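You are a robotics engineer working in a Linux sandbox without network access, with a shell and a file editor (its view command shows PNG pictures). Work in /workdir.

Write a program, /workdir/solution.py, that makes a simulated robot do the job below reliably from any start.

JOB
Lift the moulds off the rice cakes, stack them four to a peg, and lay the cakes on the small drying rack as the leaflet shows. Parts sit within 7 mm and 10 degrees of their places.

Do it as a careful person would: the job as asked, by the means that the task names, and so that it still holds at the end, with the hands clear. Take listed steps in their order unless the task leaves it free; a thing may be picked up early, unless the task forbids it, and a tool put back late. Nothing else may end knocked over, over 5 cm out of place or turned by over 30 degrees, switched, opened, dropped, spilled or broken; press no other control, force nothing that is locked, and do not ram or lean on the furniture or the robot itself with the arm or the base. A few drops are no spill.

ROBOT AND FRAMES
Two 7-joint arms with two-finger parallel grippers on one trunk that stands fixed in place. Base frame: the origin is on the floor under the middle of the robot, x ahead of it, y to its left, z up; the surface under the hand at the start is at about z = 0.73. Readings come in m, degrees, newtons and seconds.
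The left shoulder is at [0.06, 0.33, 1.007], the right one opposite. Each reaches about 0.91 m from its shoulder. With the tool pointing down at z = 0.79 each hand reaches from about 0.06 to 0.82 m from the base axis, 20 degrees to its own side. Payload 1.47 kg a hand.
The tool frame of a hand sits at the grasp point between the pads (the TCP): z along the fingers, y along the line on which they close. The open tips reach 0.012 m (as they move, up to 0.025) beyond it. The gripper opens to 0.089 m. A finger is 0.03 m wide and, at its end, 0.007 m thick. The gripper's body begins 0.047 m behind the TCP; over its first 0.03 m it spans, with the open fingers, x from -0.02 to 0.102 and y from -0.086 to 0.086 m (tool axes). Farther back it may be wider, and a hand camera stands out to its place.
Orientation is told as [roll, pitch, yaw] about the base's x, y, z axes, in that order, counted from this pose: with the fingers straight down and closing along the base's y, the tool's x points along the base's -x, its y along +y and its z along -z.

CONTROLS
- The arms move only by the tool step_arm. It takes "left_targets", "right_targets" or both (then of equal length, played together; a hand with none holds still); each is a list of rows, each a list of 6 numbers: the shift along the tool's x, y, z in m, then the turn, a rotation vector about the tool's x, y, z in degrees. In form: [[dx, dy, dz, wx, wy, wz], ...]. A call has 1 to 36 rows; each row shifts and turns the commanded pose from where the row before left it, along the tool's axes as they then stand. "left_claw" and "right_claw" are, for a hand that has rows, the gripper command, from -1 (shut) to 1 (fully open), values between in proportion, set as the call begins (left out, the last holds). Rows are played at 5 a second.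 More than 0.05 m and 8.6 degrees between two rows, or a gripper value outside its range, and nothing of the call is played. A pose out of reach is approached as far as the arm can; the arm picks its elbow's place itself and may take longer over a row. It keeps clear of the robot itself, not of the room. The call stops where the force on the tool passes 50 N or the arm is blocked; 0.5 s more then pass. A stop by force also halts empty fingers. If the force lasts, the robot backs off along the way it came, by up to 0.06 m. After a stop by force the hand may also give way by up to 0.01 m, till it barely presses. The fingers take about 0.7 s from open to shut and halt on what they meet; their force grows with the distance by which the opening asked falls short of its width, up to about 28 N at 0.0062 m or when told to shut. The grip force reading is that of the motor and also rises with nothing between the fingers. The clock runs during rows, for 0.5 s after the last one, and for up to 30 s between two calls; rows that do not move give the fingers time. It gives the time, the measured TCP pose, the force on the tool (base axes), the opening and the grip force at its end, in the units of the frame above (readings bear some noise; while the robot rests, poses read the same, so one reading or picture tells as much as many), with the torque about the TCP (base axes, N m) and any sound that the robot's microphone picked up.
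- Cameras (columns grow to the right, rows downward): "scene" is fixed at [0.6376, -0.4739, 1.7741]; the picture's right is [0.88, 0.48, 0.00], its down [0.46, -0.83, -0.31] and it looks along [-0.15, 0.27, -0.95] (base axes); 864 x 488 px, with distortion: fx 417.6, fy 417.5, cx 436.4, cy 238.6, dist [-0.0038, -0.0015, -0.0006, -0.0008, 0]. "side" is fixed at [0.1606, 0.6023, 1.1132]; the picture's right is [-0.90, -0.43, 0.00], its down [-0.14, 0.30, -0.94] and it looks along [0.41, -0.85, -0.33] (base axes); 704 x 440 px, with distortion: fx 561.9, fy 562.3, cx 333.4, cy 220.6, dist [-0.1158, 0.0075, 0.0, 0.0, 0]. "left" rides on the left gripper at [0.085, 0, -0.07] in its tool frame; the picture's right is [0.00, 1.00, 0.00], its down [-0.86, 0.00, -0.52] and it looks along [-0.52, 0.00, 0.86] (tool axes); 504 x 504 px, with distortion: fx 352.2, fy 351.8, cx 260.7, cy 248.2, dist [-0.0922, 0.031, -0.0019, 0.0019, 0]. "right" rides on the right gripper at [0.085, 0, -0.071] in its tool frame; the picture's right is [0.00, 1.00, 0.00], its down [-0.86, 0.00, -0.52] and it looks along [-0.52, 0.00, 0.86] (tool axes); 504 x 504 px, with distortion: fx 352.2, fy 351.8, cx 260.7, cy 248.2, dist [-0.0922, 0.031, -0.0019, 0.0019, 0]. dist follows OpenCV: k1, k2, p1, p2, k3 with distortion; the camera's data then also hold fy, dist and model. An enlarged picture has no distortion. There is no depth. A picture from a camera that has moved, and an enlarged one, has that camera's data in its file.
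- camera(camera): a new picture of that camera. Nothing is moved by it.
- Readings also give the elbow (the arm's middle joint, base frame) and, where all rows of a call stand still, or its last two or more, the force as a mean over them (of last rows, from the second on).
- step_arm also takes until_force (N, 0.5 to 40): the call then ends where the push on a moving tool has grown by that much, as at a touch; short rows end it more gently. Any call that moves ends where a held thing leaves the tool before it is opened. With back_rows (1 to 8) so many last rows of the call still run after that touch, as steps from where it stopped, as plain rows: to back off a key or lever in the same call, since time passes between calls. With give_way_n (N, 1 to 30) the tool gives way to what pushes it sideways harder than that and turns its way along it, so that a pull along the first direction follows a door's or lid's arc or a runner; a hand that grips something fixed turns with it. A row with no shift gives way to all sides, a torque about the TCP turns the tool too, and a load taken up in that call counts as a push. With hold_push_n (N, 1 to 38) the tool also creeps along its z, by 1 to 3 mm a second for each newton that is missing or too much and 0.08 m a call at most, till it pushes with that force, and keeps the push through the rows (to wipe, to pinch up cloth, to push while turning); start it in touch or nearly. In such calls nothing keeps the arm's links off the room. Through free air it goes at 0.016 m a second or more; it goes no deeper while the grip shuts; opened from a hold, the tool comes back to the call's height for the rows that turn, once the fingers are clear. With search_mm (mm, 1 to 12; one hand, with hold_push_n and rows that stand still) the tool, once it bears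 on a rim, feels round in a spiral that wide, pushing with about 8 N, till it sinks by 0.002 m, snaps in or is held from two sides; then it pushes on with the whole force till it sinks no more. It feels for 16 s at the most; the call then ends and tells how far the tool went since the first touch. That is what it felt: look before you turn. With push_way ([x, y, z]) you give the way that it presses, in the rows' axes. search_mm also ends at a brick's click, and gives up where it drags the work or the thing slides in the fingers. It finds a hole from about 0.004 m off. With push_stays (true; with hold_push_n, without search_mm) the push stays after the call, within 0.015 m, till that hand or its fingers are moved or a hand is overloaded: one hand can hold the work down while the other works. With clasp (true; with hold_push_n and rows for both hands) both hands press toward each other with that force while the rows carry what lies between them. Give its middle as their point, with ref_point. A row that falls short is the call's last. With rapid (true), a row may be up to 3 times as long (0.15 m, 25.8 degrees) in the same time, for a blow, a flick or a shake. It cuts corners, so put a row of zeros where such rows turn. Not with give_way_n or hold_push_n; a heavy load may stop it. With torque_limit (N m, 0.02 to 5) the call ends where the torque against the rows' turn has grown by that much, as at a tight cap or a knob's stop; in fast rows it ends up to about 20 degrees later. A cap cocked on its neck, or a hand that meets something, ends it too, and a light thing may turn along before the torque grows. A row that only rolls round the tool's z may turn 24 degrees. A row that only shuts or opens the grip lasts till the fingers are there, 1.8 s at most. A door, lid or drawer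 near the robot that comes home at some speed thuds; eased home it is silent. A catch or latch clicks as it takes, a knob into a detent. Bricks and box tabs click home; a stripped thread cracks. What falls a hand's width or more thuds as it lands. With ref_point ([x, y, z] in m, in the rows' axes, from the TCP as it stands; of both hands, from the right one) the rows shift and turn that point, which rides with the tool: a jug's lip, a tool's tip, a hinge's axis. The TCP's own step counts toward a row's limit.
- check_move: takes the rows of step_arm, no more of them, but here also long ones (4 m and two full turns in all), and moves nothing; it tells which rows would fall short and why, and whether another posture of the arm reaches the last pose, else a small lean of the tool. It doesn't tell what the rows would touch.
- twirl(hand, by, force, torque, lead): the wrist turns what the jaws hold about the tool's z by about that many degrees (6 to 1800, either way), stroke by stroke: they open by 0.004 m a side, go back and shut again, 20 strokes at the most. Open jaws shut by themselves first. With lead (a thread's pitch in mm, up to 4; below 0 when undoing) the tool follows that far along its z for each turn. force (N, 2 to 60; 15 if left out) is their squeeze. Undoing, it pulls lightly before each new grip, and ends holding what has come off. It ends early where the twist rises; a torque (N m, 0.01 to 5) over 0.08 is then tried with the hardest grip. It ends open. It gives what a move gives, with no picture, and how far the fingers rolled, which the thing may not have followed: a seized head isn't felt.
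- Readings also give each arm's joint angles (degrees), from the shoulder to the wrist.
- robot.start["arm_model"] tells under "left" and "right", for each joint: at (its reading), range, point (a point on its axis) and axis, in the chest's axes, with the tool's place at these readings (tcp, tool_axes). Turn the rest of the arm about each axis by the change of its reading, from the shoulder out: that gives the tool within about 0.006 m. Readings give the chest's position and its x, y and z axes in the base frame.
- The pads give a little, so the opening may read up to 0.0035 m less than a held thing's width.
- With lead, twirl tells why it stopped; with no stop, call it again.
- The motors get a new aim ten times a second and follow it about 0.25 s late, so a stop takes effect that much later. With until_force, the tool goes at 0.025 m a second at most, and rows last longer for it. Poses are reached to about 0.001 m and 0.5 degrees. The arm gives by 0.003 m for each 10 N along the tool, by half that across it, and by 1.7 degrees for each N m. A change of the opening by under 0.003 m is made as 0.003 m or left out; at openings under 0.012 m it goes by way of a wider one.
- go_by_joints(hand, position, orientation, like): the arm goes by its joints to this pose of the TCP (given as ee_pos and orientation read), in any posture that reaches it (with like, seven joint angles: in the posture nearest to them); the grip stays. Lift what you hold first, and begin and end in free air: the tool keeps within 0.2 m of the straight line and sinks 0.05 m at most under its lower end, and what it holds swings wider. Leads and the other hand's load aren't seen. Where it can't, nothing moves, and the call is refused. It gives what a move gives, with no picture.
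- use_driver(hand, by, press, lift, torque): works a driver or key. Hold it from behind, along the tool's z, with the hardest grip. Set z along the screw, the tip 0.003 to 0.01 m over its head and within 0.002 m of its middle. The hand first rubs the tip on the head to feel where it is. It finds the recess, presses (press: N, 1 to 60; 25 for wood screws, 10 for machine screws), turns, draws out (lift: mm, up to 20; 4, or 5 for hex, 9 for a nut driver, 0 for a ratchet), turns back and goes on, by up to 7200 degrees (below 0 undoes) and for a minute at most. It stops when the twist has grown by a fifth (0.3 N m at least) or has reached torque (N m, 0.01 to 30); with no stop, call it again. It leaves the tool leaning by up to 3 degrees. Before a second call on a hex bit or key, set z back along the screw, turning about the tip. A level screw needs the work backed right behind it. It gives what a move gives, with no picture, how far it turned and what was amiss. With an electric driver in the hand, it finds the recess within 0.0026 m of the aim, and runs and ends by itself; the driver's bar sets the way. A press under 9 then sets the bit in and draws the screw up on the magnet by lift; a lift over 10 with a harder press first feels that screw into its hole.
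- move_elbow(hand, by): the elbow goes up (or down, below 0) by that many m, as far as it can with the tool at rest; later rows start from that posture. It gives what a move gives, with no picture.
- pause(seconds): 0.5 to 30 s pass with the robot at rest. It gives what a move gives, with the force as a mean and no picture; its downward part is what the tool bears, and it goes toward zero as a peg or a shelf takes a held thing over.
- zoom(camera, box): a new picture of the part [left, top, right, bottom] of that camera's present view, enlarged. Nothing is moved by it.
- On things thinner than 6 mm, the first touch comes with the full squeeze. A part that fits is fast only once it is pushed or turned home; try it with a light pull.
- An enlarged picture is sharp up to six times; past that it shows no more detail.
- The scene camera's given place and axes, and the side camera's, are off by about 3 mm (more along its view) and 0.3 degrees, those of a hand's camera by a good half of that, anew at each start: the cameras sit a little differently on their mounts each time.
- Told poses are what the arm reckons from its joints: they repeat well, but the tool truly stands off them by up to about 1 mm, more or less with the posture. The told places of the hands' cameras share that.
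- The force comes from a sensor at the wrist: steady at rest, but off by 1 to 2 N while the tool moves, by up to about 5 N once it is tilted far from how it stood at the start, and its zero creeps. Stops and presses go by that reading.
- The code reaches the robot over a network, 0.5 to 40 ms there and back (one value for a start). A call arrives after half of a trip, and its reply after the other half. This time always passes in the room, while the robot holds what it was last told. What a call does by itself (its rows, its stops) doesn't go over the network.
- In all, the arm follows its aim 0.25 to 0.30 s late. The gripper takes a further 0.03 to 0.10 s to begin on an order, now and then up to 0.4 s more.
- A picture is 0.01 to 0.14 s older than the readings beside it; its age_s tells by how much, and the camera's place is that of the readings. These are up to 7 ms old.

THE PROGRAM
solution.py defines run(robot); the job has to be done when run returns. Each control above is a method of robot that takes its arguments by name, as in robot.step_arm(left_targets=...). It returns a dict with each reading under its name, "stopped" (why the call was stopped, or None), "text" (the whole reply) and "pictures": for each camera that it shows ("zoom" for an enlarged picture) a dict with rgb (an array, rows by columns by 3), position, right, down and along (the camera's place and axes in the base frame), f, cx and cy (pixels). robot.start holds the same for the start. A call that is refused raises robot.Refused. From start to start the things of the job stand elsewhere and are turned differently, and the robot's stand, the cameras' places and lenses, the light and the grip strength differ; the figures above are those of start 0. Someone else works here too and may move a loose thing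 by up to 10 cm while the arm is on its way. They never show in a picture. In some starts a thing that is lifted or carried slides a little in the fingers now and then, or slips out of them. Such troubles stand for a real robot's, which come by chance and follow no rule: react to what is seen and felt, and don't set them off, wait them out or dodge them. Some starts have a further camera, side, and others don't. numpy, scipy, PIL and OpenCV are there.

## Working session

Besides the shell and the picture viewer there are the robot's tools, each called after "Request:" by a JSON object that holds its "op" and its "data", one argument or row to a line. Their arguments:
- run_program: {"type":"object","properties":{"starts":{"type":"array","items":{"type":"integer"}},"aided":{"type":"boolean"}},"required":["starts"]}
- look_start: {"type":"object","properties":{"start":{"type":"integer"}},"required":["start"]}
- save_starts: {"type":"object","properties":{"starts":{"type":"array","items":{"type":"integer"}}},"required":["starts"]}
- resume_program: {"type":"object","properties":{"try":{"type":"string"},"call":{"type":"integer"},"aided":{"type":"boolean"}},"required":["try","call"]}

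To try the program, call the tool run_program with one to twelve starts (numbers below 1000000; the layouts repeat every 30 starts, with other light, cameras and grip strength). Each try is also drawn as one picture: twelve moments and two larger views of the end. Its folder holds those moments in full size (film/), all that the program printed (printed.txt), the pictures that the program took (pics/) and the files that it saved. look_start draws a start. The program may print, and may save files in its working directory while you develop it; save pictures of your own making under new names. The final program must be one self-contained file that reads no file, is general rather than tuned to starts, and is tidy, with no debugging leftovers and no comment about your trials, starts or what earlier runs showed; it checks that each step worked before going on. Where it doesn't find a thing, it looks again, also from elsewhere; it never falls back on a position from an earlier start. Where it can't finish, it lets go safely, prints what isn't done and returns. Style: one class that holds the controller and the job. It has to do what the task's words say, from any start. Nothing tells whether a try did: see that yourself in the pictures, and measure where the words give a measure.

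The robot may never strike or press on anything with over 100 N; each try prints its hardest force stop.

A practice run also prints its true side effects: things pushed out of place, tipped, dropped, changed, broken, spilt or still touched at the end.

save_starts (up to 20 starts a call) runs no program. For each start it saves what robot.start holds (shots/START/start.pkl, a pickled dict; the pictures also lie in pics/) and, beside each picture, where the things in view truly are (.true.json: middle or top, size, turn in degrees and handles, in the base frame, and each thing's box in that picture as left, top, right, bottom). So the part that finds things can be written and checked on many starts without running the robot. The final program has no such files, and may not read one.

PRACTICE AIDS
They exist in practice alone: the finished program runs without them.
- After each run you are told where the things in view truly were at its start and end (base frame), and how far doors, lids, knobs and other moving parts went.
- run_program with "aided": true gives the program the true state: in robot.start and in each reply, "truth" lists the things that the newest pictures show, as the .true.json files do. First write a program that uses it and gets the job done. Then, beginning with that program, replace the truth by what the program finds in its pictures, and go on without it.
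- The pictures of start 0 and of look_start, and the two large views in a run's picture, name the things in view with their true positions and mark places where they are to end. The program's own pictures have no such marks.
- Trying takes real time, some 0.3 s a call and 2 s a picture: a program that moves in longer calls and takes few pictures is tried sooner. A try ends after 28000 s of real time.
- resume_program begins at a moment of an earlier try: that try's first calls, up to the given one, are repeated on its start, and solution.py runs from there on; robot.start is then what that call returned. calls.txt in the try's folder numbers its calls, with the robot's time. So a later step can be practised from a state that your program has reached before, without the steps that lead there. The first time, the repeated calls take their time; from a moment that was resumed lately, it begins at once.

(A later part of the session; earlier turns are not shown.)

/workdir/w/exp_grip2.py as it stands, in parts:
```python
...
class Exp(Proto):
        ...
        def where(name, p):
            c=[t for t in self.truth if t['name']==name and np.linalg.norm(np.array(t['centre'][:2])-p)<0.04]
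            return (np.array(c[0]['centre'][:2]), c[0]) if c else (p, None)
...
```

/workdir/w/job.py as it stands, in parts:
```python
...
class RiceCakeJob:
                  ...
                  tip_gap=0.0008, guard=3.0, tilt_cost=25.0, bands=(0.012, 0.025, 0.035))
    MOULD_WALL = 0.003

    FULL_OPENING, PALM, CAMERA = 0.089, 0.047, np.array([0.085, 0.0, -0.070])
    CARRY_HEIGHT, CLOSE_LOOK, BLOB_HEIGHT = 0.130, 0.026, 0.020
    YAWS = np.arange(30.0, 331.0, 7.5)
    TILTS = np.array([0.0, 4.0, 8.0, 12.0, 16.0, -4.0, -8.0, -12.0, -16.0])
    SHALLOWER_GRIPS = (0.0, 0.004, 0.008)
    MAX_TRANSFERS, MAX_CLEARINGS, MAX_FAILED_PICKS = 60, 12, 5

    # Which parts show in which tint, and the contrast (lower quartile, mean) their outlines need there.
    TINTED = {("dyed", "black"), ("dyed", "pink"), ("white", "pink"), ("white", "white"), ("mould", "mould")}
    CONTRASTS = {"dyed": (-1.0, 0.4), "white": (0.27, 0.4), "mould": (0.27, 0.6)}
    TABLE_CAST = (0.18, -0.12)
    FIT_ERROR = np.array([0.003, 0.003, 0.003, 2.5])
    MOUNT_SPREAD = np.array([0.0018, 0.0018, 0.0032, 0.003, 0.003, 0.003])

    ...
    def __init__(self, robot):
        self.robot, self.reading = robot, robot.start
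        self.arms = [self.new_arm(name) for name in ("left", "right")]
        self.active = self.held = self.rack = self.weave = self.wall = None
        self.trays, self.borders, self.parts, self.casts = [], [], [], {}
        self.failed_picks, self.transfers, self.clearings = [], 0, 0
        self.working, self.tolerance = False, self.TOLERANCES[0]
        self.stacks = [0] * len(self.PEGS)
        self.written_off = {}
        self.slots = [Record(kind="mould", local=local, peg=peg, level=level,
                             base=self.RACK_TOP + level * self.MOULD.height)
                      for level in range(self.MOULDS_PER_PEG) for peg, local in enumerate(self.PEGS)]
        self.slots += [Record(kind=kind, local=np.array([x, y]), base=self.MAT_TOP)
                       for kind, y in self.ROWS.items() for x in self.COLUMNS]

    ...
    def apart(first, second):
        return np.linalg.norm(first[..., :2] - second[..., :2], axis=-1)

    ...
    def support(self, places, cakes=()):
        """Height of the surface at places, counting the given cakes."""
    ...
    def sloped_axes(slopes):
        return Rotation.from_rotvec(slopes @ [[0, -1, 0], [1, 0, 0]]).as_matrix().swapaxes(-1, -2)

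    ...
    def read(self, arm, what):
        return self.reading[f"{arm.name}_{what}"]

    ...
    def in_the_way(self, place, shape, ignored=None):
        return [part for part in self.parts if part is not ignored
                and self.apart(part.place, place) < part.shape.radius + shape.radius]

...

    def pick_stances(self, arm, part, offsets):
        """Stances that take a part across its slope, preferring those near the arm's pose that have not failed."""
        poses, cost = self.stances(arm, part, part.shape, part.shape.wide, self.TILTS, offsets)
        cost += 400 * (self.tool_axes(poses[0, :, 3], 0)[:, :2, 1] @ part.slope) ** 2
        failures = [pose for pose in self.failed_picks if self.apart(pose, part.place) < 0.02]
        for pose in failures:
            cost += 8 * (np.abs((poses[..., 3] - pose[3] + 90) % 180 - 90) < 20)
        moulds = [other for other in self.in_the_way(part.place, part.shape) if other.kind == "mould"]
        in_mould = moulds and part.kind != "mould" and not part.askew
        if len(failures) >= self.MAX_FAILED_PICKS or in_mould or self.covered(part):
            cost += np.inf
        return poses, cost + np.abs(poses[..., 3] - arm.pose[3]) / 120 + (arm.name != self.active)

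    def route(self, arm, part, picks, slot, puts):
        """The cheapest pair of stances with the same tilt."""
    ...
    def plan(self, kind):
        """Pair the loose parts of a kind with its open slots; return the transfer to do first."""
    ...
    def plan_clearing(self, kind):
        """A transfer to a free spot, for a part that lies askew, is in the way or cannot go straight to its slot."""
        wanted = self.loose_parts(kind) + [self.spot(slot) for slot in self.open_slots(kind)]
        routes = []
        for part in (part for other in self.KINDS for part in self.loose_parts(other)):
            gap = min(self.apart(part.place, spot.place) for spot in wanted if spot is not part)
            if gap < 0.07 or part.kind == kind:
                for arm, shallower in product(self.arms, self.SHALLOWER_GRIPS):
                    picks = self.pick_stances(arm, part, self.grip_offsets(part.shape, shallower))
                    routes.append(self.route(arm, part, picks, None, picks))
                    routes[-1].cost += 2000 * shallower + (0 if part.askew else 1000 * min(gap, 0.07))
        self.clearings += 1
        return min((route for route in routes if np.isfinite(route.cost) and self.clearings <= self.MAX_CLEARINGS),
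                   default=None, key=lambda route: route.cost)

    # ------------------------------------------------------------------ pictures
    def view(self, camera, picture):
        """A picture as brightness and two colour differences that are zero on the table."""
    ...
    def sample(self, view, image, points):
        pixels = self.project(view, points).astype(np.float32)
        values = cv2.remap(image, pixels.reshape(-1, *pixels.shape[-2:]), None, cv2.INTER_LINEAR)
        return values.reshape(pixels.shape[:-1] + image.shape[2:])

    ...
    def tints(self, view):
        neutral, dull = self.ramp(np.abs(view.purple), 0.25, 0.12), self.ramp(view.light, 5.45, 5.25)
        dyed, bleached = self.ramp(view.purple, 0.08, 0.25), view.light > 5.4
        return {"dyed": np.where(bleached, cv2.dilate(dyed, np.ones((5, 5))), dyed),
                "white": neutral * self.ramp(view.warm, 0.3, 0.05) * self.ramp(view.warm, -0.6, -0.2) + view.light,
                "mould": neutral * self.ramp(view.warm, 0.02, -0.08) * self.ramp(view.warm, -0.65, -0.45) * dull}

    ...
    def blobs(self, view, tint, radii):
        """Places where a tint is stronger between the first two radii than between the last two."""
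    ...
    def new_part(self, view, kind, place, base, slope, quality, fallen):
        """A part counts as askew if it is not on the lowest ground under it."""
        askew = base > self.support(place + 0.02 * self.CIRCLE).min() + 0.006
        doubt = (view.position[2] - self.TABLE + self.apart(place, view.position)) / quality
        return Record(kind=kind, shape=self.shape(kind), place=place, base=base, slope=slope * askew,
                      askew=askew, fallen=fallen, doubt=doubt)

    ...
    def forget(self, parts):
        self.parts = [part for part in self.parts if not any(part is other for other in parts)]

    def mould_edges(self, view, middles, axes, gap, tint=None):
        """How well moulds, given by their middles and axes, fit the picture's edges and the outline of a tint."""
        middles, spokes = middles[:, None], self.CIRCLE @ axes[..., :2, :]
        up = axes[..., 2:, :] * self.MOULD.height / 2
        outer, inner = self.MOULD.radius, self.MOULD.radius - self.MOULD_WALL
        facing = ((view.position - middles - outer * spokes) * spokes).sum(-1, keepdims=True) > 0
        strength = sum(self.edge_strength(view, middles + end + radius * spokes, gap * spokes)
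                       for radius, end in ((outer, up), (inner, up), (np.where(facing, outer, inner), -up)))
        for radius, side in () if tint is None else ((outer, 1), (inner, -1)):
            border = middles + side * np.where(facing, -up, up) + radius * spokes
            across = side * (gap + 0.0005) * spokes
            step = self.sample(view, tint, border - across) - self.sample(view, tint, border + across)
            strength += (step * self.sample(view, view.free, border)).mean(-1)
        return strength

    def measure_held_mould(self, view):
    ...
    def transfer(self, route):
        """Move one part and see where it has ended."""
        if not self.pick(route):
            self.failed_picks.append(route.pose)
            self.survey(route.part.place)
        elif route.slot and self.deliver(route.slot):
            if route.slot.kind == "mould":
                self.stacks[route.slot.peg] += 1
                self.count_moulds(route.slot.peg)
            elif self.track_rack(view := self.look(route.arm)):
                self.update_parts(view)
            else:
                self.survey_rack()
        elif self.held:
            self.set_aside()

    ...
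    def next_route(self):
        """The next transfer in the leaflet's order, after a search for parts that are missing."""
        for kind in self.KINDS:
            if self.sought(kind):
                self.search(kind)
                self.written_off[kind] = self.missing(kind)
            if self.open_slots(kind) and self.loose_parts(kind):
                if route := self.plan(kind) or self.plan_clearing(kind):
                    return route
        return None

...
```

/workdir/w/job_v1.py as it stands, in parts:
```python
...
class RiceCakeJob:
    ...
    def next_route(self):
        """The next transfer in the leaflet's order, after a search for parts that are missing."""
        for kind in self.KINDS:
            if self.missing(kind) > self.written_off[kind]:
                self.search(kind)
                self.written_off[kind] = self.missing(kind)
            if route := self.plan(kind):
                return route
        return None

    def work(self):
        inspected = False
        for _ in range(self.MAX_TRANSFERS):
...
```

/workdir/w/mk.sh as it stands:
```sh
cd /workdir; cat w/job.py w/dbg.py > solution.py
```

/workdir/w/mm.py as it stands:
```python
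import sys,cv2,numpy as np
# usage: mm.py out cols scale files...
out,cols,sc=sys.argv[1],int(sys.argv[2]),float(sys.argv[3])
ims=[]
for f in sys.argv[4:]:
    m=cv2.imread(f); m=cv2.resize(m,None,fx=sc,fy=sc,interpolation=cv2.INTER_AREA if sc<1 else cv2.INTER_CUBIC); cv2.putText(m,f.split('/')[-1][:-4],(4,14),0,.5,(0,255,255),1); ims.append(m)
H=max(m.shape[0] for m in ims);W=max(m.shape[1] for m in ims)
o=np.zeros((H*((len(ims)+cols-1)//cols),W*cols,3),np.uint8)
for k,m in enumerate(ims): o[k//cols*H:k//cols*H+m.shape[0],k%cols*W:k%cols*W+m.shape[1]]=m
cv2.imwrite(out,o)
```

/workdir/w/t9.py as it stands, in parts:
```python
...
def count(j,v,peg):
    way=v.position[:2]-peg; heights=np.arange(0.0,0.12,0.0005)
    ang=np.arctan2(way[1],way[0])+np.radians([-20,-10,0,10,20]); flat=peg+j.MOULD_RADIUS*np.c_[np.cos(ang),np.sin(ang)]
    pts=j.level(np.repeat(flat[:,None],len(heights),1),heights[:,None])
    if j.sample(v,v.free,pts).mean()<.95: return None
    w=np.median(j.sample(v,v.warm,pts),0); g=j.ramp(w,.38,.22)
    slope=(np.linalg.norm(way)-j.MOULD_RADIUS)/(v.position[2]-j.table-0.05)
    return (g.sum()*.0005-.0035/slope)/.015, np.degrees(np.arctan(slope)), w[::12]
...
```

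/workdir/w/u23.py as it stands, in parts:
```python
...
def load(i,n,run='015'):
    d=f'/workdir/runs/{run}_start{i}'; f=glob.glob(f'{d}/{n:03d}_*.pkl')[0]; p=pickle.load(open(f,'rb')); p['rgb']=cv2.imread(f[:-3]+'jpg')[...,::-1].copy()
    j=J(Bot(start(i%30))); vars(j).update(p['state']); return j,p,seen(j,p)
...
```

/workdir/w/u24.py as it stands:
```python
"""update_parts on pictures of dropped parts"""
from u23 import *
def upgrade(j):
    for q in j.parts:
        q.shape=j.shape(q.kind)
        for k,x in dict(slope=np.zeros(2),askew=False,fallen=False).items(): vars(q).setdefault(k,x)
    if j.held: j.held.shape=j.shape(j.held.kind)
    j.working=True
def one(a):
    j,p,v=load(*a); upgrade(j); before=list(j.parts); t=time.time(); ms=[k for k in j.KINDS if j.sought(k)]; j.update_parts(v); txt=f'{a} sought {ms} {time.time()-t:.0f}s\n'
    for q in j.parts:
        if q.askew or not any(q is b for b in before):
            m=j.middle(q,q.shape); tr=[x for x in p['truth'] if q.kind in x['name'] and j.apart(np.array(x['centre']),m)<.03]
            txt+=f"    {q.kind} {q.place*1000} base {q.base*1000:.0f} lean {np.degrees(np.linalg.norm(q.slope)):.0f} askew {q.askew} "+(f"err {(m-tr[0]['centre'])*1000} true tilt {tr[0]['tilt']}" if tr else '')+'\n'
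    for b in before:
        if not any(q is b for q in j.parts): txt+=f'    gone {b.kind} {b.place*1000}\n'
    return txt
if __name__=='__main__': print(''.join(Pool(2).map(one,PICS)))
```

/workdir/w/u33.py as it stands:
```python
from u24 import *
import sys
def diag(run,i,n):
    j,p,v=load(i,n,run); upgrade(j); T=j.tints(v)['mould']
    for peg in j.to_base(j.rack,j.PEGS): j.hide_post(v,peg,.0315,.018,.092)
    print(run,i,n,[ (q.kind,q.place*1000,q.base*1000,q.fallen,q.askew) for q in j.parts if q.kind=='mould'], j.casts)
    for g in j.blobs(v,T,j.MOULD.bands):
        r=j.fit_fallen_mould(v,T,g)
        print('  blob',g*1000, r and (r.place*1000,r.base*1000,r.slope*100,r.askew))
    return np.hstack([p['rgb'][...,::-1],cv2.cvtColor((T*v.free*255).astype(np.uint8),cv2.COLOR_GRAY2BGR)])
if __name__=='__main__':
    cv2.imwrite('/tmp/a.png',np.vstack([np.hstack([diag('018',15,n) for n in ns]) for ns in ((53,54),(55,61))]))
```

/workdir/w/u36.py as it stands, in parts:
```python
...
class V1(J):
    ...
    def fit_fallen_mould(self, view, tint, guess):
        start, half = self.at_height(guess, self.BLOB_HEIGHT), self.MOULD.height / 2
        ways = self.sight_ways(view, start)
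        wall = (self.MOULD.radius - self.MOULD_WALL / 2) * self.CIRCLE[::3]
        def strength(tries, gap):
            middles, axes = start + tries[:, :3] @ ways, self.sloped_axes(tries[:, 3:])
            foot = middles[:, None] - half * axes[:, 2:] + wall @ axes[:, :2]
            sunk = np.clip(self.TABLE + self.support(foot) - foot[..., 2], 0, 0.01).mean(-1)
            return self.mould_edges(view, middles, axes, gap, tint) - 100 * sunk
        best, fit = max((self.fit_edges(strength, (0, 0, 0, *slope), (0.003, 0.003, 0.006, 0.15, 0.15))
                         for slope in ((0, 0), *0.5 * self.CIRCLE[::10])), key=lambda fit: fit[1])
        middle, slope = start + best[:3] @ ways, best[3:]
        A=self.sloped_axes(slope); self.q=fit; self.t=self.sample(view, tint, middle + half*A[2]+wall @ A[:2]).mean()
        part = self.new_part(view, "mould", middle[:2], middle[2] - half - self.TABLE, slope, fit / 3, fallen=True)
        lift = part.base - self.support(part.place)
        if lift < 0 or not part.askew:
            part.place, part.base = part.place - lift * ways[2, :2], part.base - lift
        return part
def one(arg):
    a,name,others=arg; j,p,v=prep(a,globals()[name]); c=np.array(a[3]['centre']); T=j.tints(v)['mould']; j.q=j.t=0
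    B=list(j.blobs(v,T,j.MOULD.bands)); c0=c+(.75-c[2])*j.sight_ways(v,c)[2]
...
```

```bash
cd /workdir; sed -n 505,700p runs/018_start26/log.txt | grep -v "weave\|outline\|survey_rack\|SURVEY_RACK\|survey ->" | cut -c1-210 | head -90
```

```text
  RESULT seen [array([-0.9,  0.8])] true [(array([-0.5,  0.1]), 0)]
TRANSFER black [ 0.509 -0.52 ] off [ 0.   0.  16.1] right cost 9.6 pose [  0.509  -0.52    0.758 134.544   0.   ] slot [-0.104  0.035] t=694.2
    mv r t=697.9 [  0.509  -0.52    0.86  134.544   0.   ] ok err[-0.2  0.2  0.4] F[-0.2, 1.0, 0.3] w0.0636 g0.0 J[ -8  12 -15 122   4  47  20] {'opening': 0.064}  
  look 85 approach right
    mv r t=702.7 [  0.51   -0.52    0.784 134.544   0.   ] ok err[-0.   0.2 -0.1] F[0.1, 0.9, 0.3] w0.0636 g0.0 J[ -9  21 -14 124   8  36  17] {'guard': 3.0, 'step': 0.012}  
  look 86 approach right
    mv r t=705.7 [  0.51   -0.52    0.758 134.544   0.   ] ok err[ 0.4  0.4 -0.4] F[-0.3, 0.7, 0.0] w0.0636 g0.1 J[-10  24 -13 124   9  33  16] {'guard': 3.0, 'step': 0.004}  
  approach -> True 
    mv r t=707.1 [  0.51   -0.52    0.758 134.544   0.   ] ok err[0.5 0.4 0.1] F[0.0, 0.8, 1.5] w0.0441 g2.8 J[-10  24 -13 124   9  33  16] {'opening': 0.043}  
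    jaws w0.0441 g2.8 F[0.5, 0.5, 1.2]
    mv r t=709.9 [  0.51   -0.52    0.784 134.544   0.   ] ok err[-0.  -0.3 -0.3] F[-0.2, 0.6, -0.2] w0.0441 g2.3 J[ -9  21 -14 124   8  36  17] {'step': 0.008}  
    mv r t=711.5 [  0.51   -0.52    0.86  134.544   0.   ] ok err[ 0.3 -0.3  0. ] F[-0.4, 1.1, -0.7] w0.0441 g2.5 J[ -8  12 -15 121   4  47  20] {}  
  look 87 check_load right
  pick -> True 
    mv r t=713.7 [  0.507  -0.312   0.86  155.697   0.   ] ok err[ 0.3  0.5 -0.7] F[-0.1, 0.3, -0.1] w0.0441 g2.7 J[  6   5  -4 130   0  45  26] {}  
DROP black [  0.507  -0.312   0.86  155.697   0.   ] share 0.54
    mv r t=715.1 [  0.507  -0.312   0.86  155.697   0.   ] ok err[ 0.4  0.4 -0.7] F[-0.2, 0.7, 0.1] w0.0556 g0.0 J[  6   5  -4 130   0  45  26] {'opening': 0.056}  
    jaws w0.0556 g0.0 F[-0.3, 0.4, 0.2]
    mv r t=717.5 [  0.507  -0.312   0.86  155.697   0.   ] ok err[ 0.4  0.4 -0.7] F[-0.3, 0.5, 0.2] w0.0424 g0.0 J[  6   5  -4 130   0  45  26] {'opening': 0.043}  
    jaws w0.0424 g0.0 F[-0.2, 0.5, 0.2]
  look 88 check_load right
LOST black
  RESULT seen [] true []
SEARCH ('black',)
    mv r t=720.4 [  0.463  -0.289   0.941 152.275  24.   ] ok err[-0.7  0.1 -0.4] F[-0.7, 0.6, 0.4] w0.0888 g0.1 J[  5 -22   6 150 -22  35  55] {'opening': 0.089}  
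  look 89 look_over right
    parts + black[ 0.505 -0.312]ASKEW(b23 s[-0.12  0.45]) 
  search -> None 
TRANSFER black [0.449 0.16 ] off [ 0.   0.  16.1] right cost 7.8 pose [  0.449   0.16    0.758 179.098   0.   ] slot [-0.104  0.035] t=720.4
    mv r t=725.2 [  0.449   0.16    0.86  179.098   0.   ] ok err[-0.3  0.6 -0.5] F[0.0, 0.5, 0.4] w0.064 g0.0 J[ 34  39  24  84 -17  61  62] {'opening': 0.064}  
  look 90 approach right
    askew black[ 0.505 -0.312]ASKEW(b23 s[-0.12  0.45])
    mv r t=729.9 [  0.451   0.162   0.785 179.098   0.   ] ok err[ 0.3 -0.1 -0.7] F[-0.2, 0.9, 0.1] w0.064 g0.1 J[ 35  45  22  86 -19  53  63] {'guard': 3.0, 'step': 0.012}  
  look 91 approach right
    askew black[ 0.505 -0.312]ASKEW(b23 s[-0.12  0.45])
    mv r t=732.9 [  0.45    0.162   0.759 179.098   0.   ] ok err[0.2 0.2 0. ] F[-0.3, 0.6, -0.3] w0.064 g0.0 J[ 35  48  21  86 -20  50  64] {'guard': 3.0, 'step': 0.004}  
  approach -> True 
    mv r t=734.4 [  0.45    0.162   0.759 179.098   0.   ] ok err[0.3 0.3 0.5] F[-0.6, -0.2, 2.2] w0.0443 g3.0 J[ 35  48  21  86 -20  50  64] {'opening': 0.043}  
    jaws w0.0443 g2.9 F[-0.6, 0.4, 2.0]
    mv r t=737.2 [  0.45    0.162   0.785 179.098   0.   ] ok err[ 0.4  0.1 -0.8] F[-0.1, 0.7, 0.2] w0.0441 g2.4 J[ 35  45  22  86 -19  53  63] {'step': 0.008}  
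    mv r t=738.8 [  0.45    0.162   0.86  179.098   0.   ] ok err[ 0.1  0.  -0.4] F[-0.4, 0.7, -0.3] w0.0441 g2.4 J[ 34  39  23  83 -16  61  62] {}  
  look 92 check_load right true-in-hand black [ 0.9 -0.1 17.6] tilt 0
  pick -> True 
    mv r t=741.5 [  0.504  -0.134   0.86  173.866   0.   ] ok err[ 0.2 -0.1 -0.4] F[-0.2, 1.1, -0.2] w0.0441 g3.1 J[  7  12  18 122  -5  47  34] {'opening': None}  
  look 93 check_load right true-in-hand black [ 0.7  0.2 17.6] tilt 0
    askew black[ 0.506 -0.312]ASKEW(b23 s[-0.12  0.45])
    mv r t=745.7 [  0.505  -0.134   0.795 173.866   0.   ] ok err[ 0.1 -0.1 -0.2] F[-0.2, 0.9, -0.5] w0.0441 g3.0 J[  8  19  16 124  -9  37  36] {'guard': 3.0, 'step': 0.012}  
  look 94 check_load right true-in-hand black [ 0.8  0.2 17.3] tilt 0
    mv r t=748.7 [  0.505  -0.133   0.769 173.866   0.   ] SHORT err[-0.1  0.8  0.8] F[-0.2, 0.7, 0.6] w0.0441 g1.7 J[  7  23  17 125 -12  34  38] {'guard': 3.0, 'step': 0.004} stopped in row 11 (right hand): t
    mv r t=749.9 [  0.505  -0.133   0.77  173.8     0.1  ] ok err[0.  0.1 0. ] F[-0.5, 0.6, 0.3] w0.0561 g0.1 J[  7  23  17 125 -12  34  38] {'opening': 0.056}  
    jaws w0.0561 g0.0 F[-0.7, 0.7, 0.4]
    mv r t=752.7 [  0.505  -0.133   0.796 173.8     0.1  ] ok err[ 0.5  0.  -0.6] F[-0.1, 0.9, -0.3] w0.0561 g0.1 J[  6  19  18 124 -10  37  37] {'step': 0.008}  
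    mv r t=754.0 [  0.505  -0.133   0.86  173.8     0.1  ] ok err[-0.4  0.2 -0.3] F[-0.1, 0.9, -0.2] w0.0561 g0.1 J[  5  12  20 122  -5  47  34] {}  
  deliver -> True
  look 95 transfer right
    askew black[ 0.506 -0.312]ASKEW(b23 s[-0.12  0.45])
    parts + black[ 0.505 -0.134] 
  PICK err planned [-2.5 -3.1] final [-0.6 -1.2]
  RESULT seen [array([0.2, 0. ])] true [(array([0.8, 0.4]), 0)]
PLAN_CLEARING ('black',)
  plan_clearing -> True 
TRANSFER black [ 0.506 -0.312] ASKEW off [ 0.   0.  24.1] right cost 83.9 pose [  0.506  -0.312   0.786 137.251   0.   ] slot None t=754.0
    mv r t=757.0 [  0.506  -0.312   0.86  137.251   0.   ] ok err[-0.4 -0.3  0.1] F[0.0, 0.9, 0.0] w0.064 g0.1 J[ -6   4   8 131  -1  45  46] {'opening': 0.064}  
  look 96 approach right
    askew black[ 0.507 -0.313]ASKEW(b23 s[-0.12  0.45])
    mv r t=760.6 [  0.507  -0.313   0.812 137.251   0.   ] ok err[ 0.3 -0.3 -0.1] F[-0.2, 1.0, 0.2] w0.064 g0.2 J[ -6  10   8 133  -2  37  46] {'guard': 3.0, 'step': 0.012}  
  look 97 approach right
    askew black[ 0.507 -0.314]ASKEW(b23 s[0.12 0.45])
  approach -> False 
  pick -> False 
SURVEY (array([ 0.507, -0.314]),)
    mv r t=762.3 [  0.507  -0.313   0.86  137.251   0.   ] ok err[0.1 0.1 0.5] F[-0.3, 1.1, -0.3] w0.064 g0.0 J[ -6   4   8 131  -1  45  46] {}  
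    mv r t=764.5 [  0.426  -0.204   1.031 140.658  24.   ] ok err[-0.7 -0.2 -0.1] F[-0.5, 0.4, 0.7] w0.0888 g0.1 J[  3 -28  23 136 -13  60  70] {'opening': 0.089}  
  look 98 look_over right
    askew black[ 0.505 -0.312]ASKEW(b23 s[0.12 0.45])
PLAN_CLEARING ('black',)
  plan_clearing -> True 
TRANSFER black [ 0.505 -0.312] ASKEW off [ 0.   0.  24.1] right cost 81.0 pose [  0.505  -0.312   0.786 219.85    0.   ] slot None t=764.5
    mv r t=770.6 [  0.505  -0.312   0.86  219.85    0.   ] ok err[ 0.1 -0.4  0.1] F[-0.5, 0.4, 0.3] w0.064 g0.1 J[ 12   4 -10 131   1  45 -38] {'opening': 0.064}  
  look 99 approach right
  approach -> False 
  pick -> False 
SURVEY (array([ 0.501, -0.313]),)
    mv r t=773.4 [  0.427  -0.267   1.031 223.485  24.   ] ok err[-0.1  0.4  0. ] F[-0.5, 0.7, -0.2] w0.0888 g0.1 J[ 14 -36 -10 145  11  52 -44] {'opening': 0.089}  
  look 100 look_over right
PLAN_CLEARING ('black',)
  plan_clearing -> True 
TRANSFER black [ 0.501 -0.314] off [-2.7 -0.  27.6] right cost 143.2 pose [  0.498  -0.318   0.78  227.07   16.   ] slot None t=773.4
    mv r t=778.6 [  0.498  -0.318   0.86  227.07   16.   ] ok err[ 0.1 -0.1  0.1] F[-0.2, 0.4, 0.1] w0.064 g0.1 J[ 18  -2 -20 142  22  31 -67] {'opening': 0.064}  
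  look 101 approach right
```

```bash
cd /workdir; sed -n 610,720p runs/018_start26/log.txt | grep -v "weave\|outline\|survey_rack\|SURVEY_RACK\|survey ->" | cut -c1-200 | head -70; python w/mm.py /tmp/a.png 4 1 runs/018_start26/{089,096,097,099,101,102,103,104}*.jpg
```

```text
    mv r t=785.8 [  0.5    -0.317   0.78  227.07   16.   ] ok err[ 0.5 -0.  -0.1] F[-0.3, 0.9, 0.0] w0.064 g0.0 J[ 16  12 -15 142  44  21 -85] {'guard': 3.0, 'step': 0.004}  
  approach -> True 
    mv r t=787.2 [  0.5    -0.317   0.78  227.07   16.   ] ok err[0.7 0.5 1.1] F[-1.4, 2.3, 3.1] w0.0437 g1.6 J[ 17  11 -15 142  43  21 -85] {'opening': 0.043}  
    jaws w0.0437 g1.3 F[-1.0, 2.3, 2.7]
    mv r t=789.3 [  0.5    -0.317   0.86  227.07   16.   ] SHORT err[ -0.1  -0.6 -32.4] F[0.2, 1.0, 0.1] w0.0428 g0.2 J[ 18   3 -19 142  30  26 -74] {} stopped in row 3 (right hand): the held thing le
  look 103 check_load right
LOST black
  pick -> False 
SURVEY (array([ 0.504, -0.314]),)
    mv r t=790.7 [  0.5    -0.317   0.86  227.1    16.1  ] ok err[-0.3 -0.3  0.1] F[-0.3, 0.6, -0.4] w0.0428 g0.1 J[ 18  -2 -20 142  22  31 -67] {}  
    mv r t=792.7 [  0.431  -0.273   1.031 230.815  24.   ] ok err[-0.3 -0.4  0.1] F[0.5, 0.4, -0.2] w0.0888 g0.1 J[ 15 -34 -13 143  12  55 -54] {'opening': 0.089}  
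  look 104 look_over right
    parts + black[ 0.504 -0.315] 
PLAN_CLEARING ('black',)
  plan_clearing -> True 
TRANSFER black [ 0.504 -0.315] off [-2.7 -0.  27.6] right cost 159.6 pose [  0.501  -0.319   0.78  226.948  16.   ] slot None t=792.7
    mv r t=797.8 [  0.501  -0.319   0.86  226.948  16.   ] ok err[ 0.4 -0.  -0.2] F[-0.4, 1.3, 0.1] w0.064 g0.1 J[ 18  -2 -20 142  22  31 -67] {'opening': 0.064}  
  look 105 approach right
    mv r t=802.0 [  0.5    -0.318   0.806 226.948  16.   ] ok err[-0.4 -0.1  0.3] F[-0.1, 0.5, -0.1] w0.064 g0.1 J[ 18   7 -18 142  35  24 -78] {'guard': 3.0, 'step': 0.012}  
  look 106 approach right
    mv r t=805.1 [  0.501  -0.319   0.78  226.948  16.   ] ok err[ 0.5  0.1 -0. ] F[0.2, 1.1, -0.4] w0.064 g0.0 J[ 16  12 -15 141  43  21 -85] {'guard': 3.0, 'step': 0.004}  
  approach -> True 
    mv r t=806.7 [  0.501  -0.319   0.78  226.948  16.   ] ok err[0.4 0.6 0.7] F[-0.7, 2.1, 2.1] w0.0441 g2.2 J[ 16  12 -15 141  43  21 -85] {'opening': 0.043}  
    jaws w0.0441 g2.3 F[-0.6, 1.9, 2.6]
    mv r t=808.7 [  0.501  -0.319   0.86  226.948  16.   ] SHORT err[ -0.1   0.4 -39.4] F[-0.4, 0.9, -0.3] w0.0428 g0.1 J[ 18   4 -18 142  31  26 -75] {} stopped in row 3 (right hand): the held thing 
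  look 107 check_load right
LOST black
  pick -> False 
SURVEY (array([ 0.504, -0.315]),)
    mv r t=810.1 [  0.501  -0.318   0.86  226.8    16.   ] ok err[-0.1 -0.4 -0.6] F[0.1, 1.6, -0.2] w0.0428 g0.0 J[ 17  -2 -19 142  22  31 -67] {}  
    mv r t=812.1 [  0.431  -0.273   1.031 230.797  24.   ] ok err[ 0.2 -0.1 -0.6] F[-0.2, 0.6, -0.5] w0.0888 g0.1 J[ 15 -34 -13 142  13  55 -54] {'opening': 0.089}  
  look 108 look_over right
    parts + black[ 0.504 -0.318] 
PLAN_CLEARING ('black',)
  plan_clearing -> True 
TRANSFER black [ 0.504 -0.318] off [-2.7  0.  27.6] right cost 173.1 pose [  0.5    -0.321   0.78  226.602  16.   ] slot None t=812.1
    mv r t=816.9 [  0.5    -0.321   0.86  226.602  16.   ] ok err[-0.5 -0.1 -0.2] F[-0.6, 0.5, 0.2] w0.064 g0.1 J[ 18  -2 -20 142  22  31 -67] {'opening': 0.064}  
  look 109 approach right
    mv r t=821.1 [  0.501  -0.321   0.806 226.602  16.   ] ok err[-0.1  0.3 -0.5] F[-0.2, 0.7, -0.1] w0.064 g0.0 J[ 17   7 -18 142  36  24 -78] {'guard': 3.0, 'step': 0.012}  
  look 110 approach right
    mv r t=824.2 [  0.5    -0.322   0.781 226.602  16.   ] ok err[-0.8  0.2 -0.2] F[-0.3, 1.1, 0.0] w0.064 g0.0 J[ 16  11 -15 142  43  21 -85] {'guard': 3.0, 'step': 0.004}  
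  approach -> True 
    mv r t=825.5 [  0.5    -0.322   0.781 226.602  16.   ] ok err[-0.8  0.3 -0. ] F[-0.2, 1.2, 0.3] w0.0437 g1.7 J[ 16  11 -15 142  43  21 -85] {'opening': 0.043}  
    jaws w0.0437 g1.4 F[-0.2, 1.3, 0.4]
    mv r t=827.5 [  0.5    -0.322   0.86  226.602  16.   ] SHORT err[ -0.3   0.3 -38.9] F[-0.3, 1.4, -0.4] w0.0428 g0.0 J[ 17   4 -18 143  31  26 -75] {} stopped in row 3 (right hand): the held thing 
  look 111 check_load right
LOST black
  pick -> False 
SURVEY (array([ 0.503, -0.318]),)
    mv r t=828.9 [  0.499  -0.322   0.86  226.7    16.   ] ok err[-0.1 -0.4 -0.1] F[-0.4, 0.7, -0.5] w0.0428 g0.0 J[ 17  -2 -19 142  22  31 -67] {}  
    mv r t=831.1 [  0.426  -0.269   1.031 223.324  24.   ] ok err[-0.5  0.2 -0.5] F[-0.7, 1.0, -0.7] w0.0888 g0.1 J[ 13 -36 -10 145  12  52 -45] {'opening': 0.089}  
  look 112 look_over right
    parts + black[ 0.504 -0.319] 
PLAN_CLEARING ('black',)
  plan_clearing -> True 
TRANSFER black [ 0.5   -0.271] off [ 0.   0.  20.1] right cost 16.6 pose [  0.5    -0.271   0.773 285.101   0.   ] slot None t=831.1
    mv r t=837.1 [  0.5    -0.271   0.86  285.101   0.   ] ok err[ 0.5 -0.2  0.1] F[-0.2, 0.7, 0.1] w0.064 g0.0 J[ 24   4 -16 131   2  45 -99] {'opening': 0.064}  
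  look 113 approach right
  approach -> False 
  pick -> False 
SURVEY (array([ 0.498, -0.271]),)
    mv r t=839.6 [  0.473  -0.283   1.031 283.257  24.   ] ok err[-0.1 -0.5  0.2] F[-0.3, 1.1, -0.2] w0.0888 g0.1 J[  18   -8  -22  116   20   80 -113] {'opening': 0.089}  
  look 114 look_over right
  PICK err planned [ 0.5 -0.4] final [-0.3 -0.2]
PLAN_CLEARING ('black',)
  plan_clearing -> False 
TRANSFER pink [ 0.513 -0.607] off [ 0.   0.  16.1] right cost 0.5 pose [  0.513  -0.607   0.758 275.971   0.   ] slot [ 0.104 -0.035] t=839.6
    mv r t=845.4 [  0.513  -0.607   0.86  275.971   0.   ] ok err[-0.3 -0.5 -1. ] F[-0.2, 0.4, -0.2] w0.0636 g0.1 J[   0   22  -35  111   16   52 -139] {'opening': 0.064}  
  look 115 approach right
    mv r t=850.0 [  0.515  -0.604   0.785 275.971   0.   ] ok err[-0.3 -0.3 -0.3] F[-0.3, 0.8, 0.3] w0.064 g0.0 J[  -3   30  -30  113   22   42 -142] {'guard': 3.0, 'step': 0.012}  
```

View /tmp/a.png

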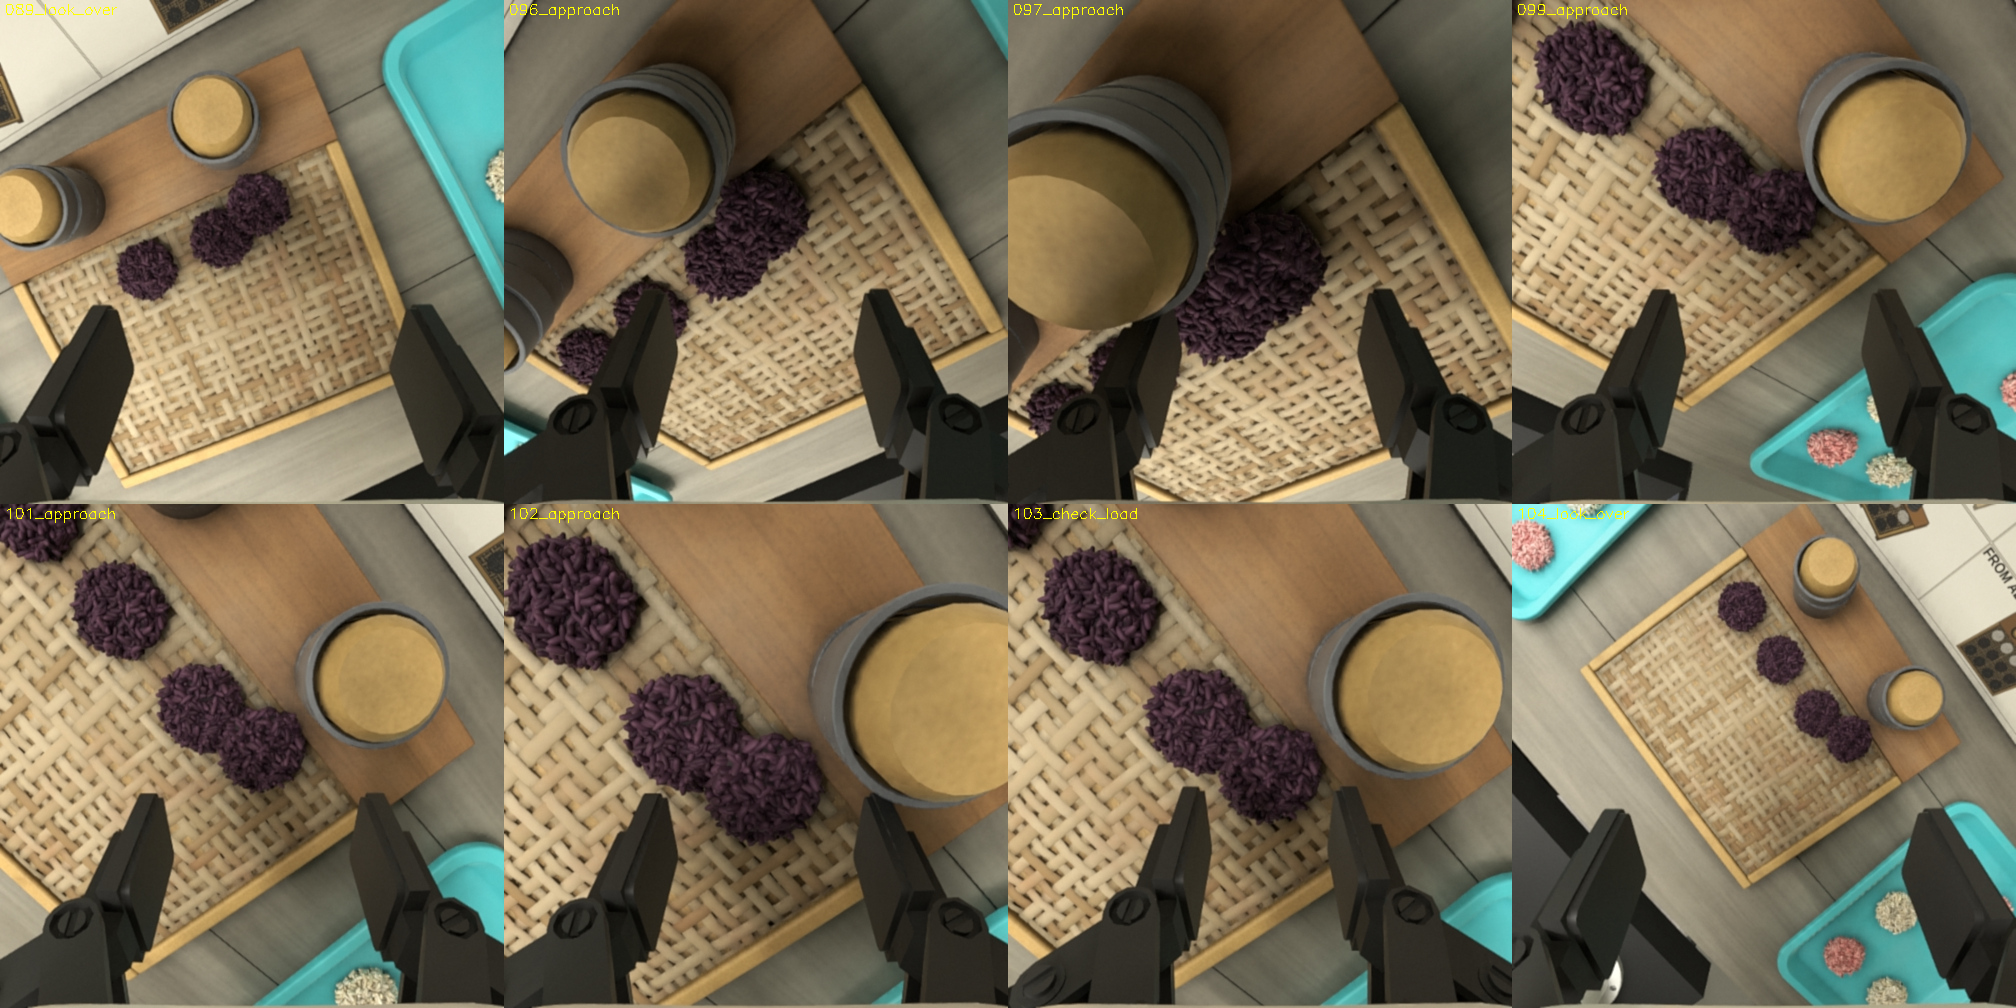

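```bash
cd /workdir; sed -n 1,100p runs/018_start26/log.txt | grep -v "weave\|outline\|^    mv" | cut -c1-330; for d in runs/01[2345]_start*; do echo -n "$(basename $d):$(grep -c PLAN_CLEARING $d/log.txt) "; done
```

```text
  find_layout True [ 0.46  -0.231  4.651] [array([0.45 , 0.125, 0.052]), array([ 0.42 , -0.565,  0.052])]
  look 1 look_over left
  look 2 look_over left
  look 3 look_over left
  calibrate -> [-0.2 -0.8 -5.2 -0.9  0.3  1. ] 
    parts + pink[0.369 0.073] black[0.542 0.081] black[0.451 0.164] pink[0.538 0.167] white[0.457 0.081] white[0.364 0.16 ] mould[0.454 0.077] mould[0.54  0.082] mould[0.45  0.163] mould[0.537 0.167] 
  survey_tray -> True 
  look 4 look_over right
  raise_elbow -> None 
  look 5 look_over right
  look 6 look_over right
  calibrate -> [-0.3 -1.3  0.6 -5.8  4.4 -1.9] 
    parts + black[ 0.428 -0.61 ] pink[ 0.516 -0.606] pink[ 0.337 -0.531] black[ 0.511 -0.518] white[ 0.342 -0.616] white[ 0.42  -0.527] mould[ 0.429 -0.611] mould[ 0.514 -0.605] mould[ 0.423 -0.525] mould[ 0.509 -0.519] 
  survey_tray -> True 
SURVEY_RACK ()
  look 7 look_over right
  survey_rack -> True 
TRANSFER mould [0.541 0.082] off [ 0.4  0.  18.7] right cost 3.3 pose [  0.539   0.083   0.759 318.109  -8.   ] slot [-0.07  0.11] t=38.5
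  look 8 approach right
  look 9 approach right
    parts  - mould[0.455 0.077]
  approach -> True 
    jaws w0.0584 g17.0 F[-0.1, -0.6, 0.5]
  look 10 check_load right true-in-hand deep  [-0.7 -0.2 20.1] tilt 0
    in hand [ 0.4  0.  18.7 -8. ] -> [ 0.6 -1.1 18.9 -8. ]
  pick -> True 
  look 11 check_load right true-in-hand deep  [-0.4  0.5 19.4] tilt 0
    in hand [ 0.6 -1.1 18.9 -8. ] -> [ 0.4 -1.  18.9 -7.9]
    peg top [-0.2  0.7] 
    jaws w0.0655 g0.0 F[-0.4, -0.2, 1.0]
  deliver -> True
  raise_elbow -> None 
  look 12 look_over right
  stack_in -> 1.0342729747332116 
  count_moulds -> None [1, 0]
  PICK err planned [-0.4  0.9] final [-1.4  0. ]
SEARCH ('mould',)
  look 13 look_over right
SURVEY (array([ 0.464, -0.236]),)
SURVEY_RACK ()
  look 14 look_over right
  survey_rack -> True 
  survey -> None 
SURVEY (array([0.453, 0.121]),)
  look 15 look_over right
    parts + mould[0.454 0.076] 
  survey_tray -> True 
  survey -> None 
  search -> None 
TRANSFER mould [0.536 0.167] off [-0.4  0.  18.7] right cost 4.2 pose [  0.535   0.166   0.759 226.247   8.   ] slot [0.07 0.11] t=107.2
  raise_elbow -> None 
  look 16 approach right
  look 17 approach right
  approach -> True 
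    jaws w0.0584 g17.0 F[0.1, 0.2, 0.3]
012_start3:0 012_start8:0 013_start10:0 013_start11:1 013_start12:0 013_start13:0 013_start14:0 013_start15:0 013_start16:0 013_start9:0 014_start17:0 014_start18:0 014_start19:0 014_start20:0 014_start21:0 014_start22:30 014_start23:0 014_start24:0 015_start22:1 015_start25:34 015_start26:0 015_start27:35 015_start28:0 015_start29:0 
```

```bash
cd /workdir/w; cp job.py job_v4.py; python - <<'E'
s=open('job.py').read()
def rep(a,b):
    global s
    assert s.count(a)==1,(s.count(a),a); s=s.replace(a,b)
rep("MAX_TRANSFERS, MAX_CLEARINGS, MAX_FAILED_PICKS = 60, 12, 5","MAX_TRANSFERS, MAX_CLEARINGS, MAX_FAILED_PICKS = 60, 8, 5")
rep("self.failed_picks, self.transfers, self.clearings = [], 0, 0","self.failed_picks, self.transfers, self.clearings = [], 0, dict.fromkeys(self.KINDS, 0)")
rep('''        self.clearings += 1
        return min((route for route in routes if np.isfinite(route.cost) and self.clearings <= self.MAX_CLEARINGS),
                   default=None, key=lambda route: route.cost)
''','''        return min((route for route in routes if np.isfinite(route.cost)), default=None, key=lambda route: route.cost)
''')
rep('''                if route := self.plan(kind) or self.plan_clearing(kind):
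                    return route
''','''                if route := self.plan(kind):
                    return route
                if self.clearings[kind] < self.MAX_CLEARINGS and (route := self.plan_clearing(kind)):
                    self.clearings[kind] += 1
                    return route
''')
rep('''    def pick_stances(self, arm, part, offsets):''','''    def failures(self, part):
        return [pose for pose in self.failed_picks if self.apart(pose, part.place) < 0.02]

    def pick_stances(self, arm, part, offsets):''')
rep('''        failures = [pose for pose in self.failed_picks if self.apart(pose, part.place) < 0.02]
        for pose in failures:
''','''        for pose in self.failures(part):
''')
rep("if len(failures) >= self.MAX_FAILED_PICKS or","if len(self.failures(part)) >= self.MAX_FAILED_PICKS or")
rep('''            self.failed_picks.append(route.pose)
''','''            self.failed_picks.append(route.pose)
            if len(self.failures(route.part)) > 1:
                self.forget(self.in_the_way(route.part.place, route.part.shape))
''')
rep('''        middle, slope = start + best[:3] @ ways, best[3:]
        if fit < 1.4 or self.sample(view, tint, middle + wall @ self.sloped_axes(slope)[:2]).mean() < 0.55:
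            return None
        part = self.new_part(view, "mould", middle[:2], middle[2] - half - self.TABLE, slope, fit / 3, fallen=True)
        lift = part.base - self.support(part.place)
        if lift < 0 or not part.askew:
            part.place, part.base = part.place - lift * ways[2, :2], part.base - lift
        return part
''','''        if fit < 2.0:
            return None
        middle = start + best[:3] @ ways
        part = self.new_part(view, "mould", middle[:2], middle[2] - half - self.TABLE, best[3:], fit / 4, fallen=True)
        if not part.askew:
            lift = min(part.base - self.support(part.place + wall), key=abs)
            part.place, part.base = part.place - lift * ways[2, :2], part.base - lift
        return part
''')
rep('''fit the picture's edges and the outline of a tint."""''','''fit the picture's edges and their tinted top rims."""''')
rep('''            border = middles + side * np.where(facing, -up, up) + radius * spokes
            across = side * (gap + 0.0005) * spokes
            step = self.sample(view, tint, border - across) - self.sample(view, tint, border + across)
            strength += (step * self.sample(view, view.free, border)).mean(-1)
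''','''            beside = middles + side * np.where(facing, -up, up) + (radius + side * (gap + 0.0005)) * spokes
            step = self.sample(view, tint, middles + up + (outer + inner) / 2 * spokes) - self.sample(view, tint, beside)
            strength += (step * self.sample(view, view.free, beside)).mean(-1)
''')
open('job.py','w').write(s)
E
awk 'length>120' job.py
cat > u38.py <<'E'
"""fallen fit on ordinary moulds in the trays"""
from u36 import *
def one(a):
    j,p,v=load(*a); upgrade(j); T=j.tints(v)['mould']; out=[]
    M=[np.array(t['centre']) for t in p['truth'] if 'mould' in t['name'] and t['centre'][2]<.743]
    for g in j.blobs(v,T,j.MOULD.bands):
        c=[c for c in M if j.apart(c,g)<.015]
        if c and len(out)<2:
            r=j.fit_fallen_mould(v,T,g); out.append((j.apart(r.place,c[0])*1000,r.base*1000,r.askew) if r else (np.nan,)*3)
    return out
if __name__=='__main__':
    A=[(i,n,run) for run,I in (('018',(7,10,12,15,18,20,23,26)),('017',(3,25,27,28,29))) for i in I for n in (4,8,9)]
    R=np.array(sum(Pool(2).map(one,A,1),[]),float); print(len(R),np.isnan(R[:,0]).sum(),np.nansum(R[:,2]),np.nanpercentile(R[:,0],[50,90,100]),np.nanpercentile(R[:,1],[0,50,90,100]))
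E
time python u38.py
```

```text
            step = self.sample(view, tint, middles + up + (outer + inner) / 2 * spokes) - self.sample(view, tint, beside)
51 1 1.0 [1.3 2.  3.8] [3. 3. 3. 9.]
real	1m35.839s
user	3m5.921s
sys	0m0.355s
```

```bash
cd /workdir/w; python - <<'E'
s=open('job.py').read()
a=s.index("        for radius, side in () if tint is None"); b=s.index("        return strength\n",a)
s=s[:a]+'''        if tint is not None:
            rim = self.sample(view, tint, middles + up + (outer + inner) / 2 * spokes)
            for radius, side in ((outer, 1), (inner, -1)):
                beside = middles + side * np.where(facing, -up, up) + (radius + side * (gap + 0.0005)) * spokes
                strength += ((rim - self.sample(view, tint, beside)) * self.sample(view, view.free, beside)).mean(-1)
'''+s[b:]
open('job.py','w').write(s)
E
awk 'length>120' job.py; python u33.py | grep blob | grep -v None; sh mk.sh; tail -1 ../solution.py
```

```text
  blob [ 570.6 -105. ] (array([ 568.9, -110.1]), np.float64(18.0), array([-0.,  0.]), np.False_)
  blob [ 570.1 -105.6] (array([ 569.1, -110.9]), np.float64(18.0), array([0., 0.]), np.False_)
  blob [ 564.7 -102.2] (array([ 568.3, -110.3]), np.float64(18.0), array([-0.,  0.]), np.False_)
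DROP, MAX_DROPS = 0.25, 5
```

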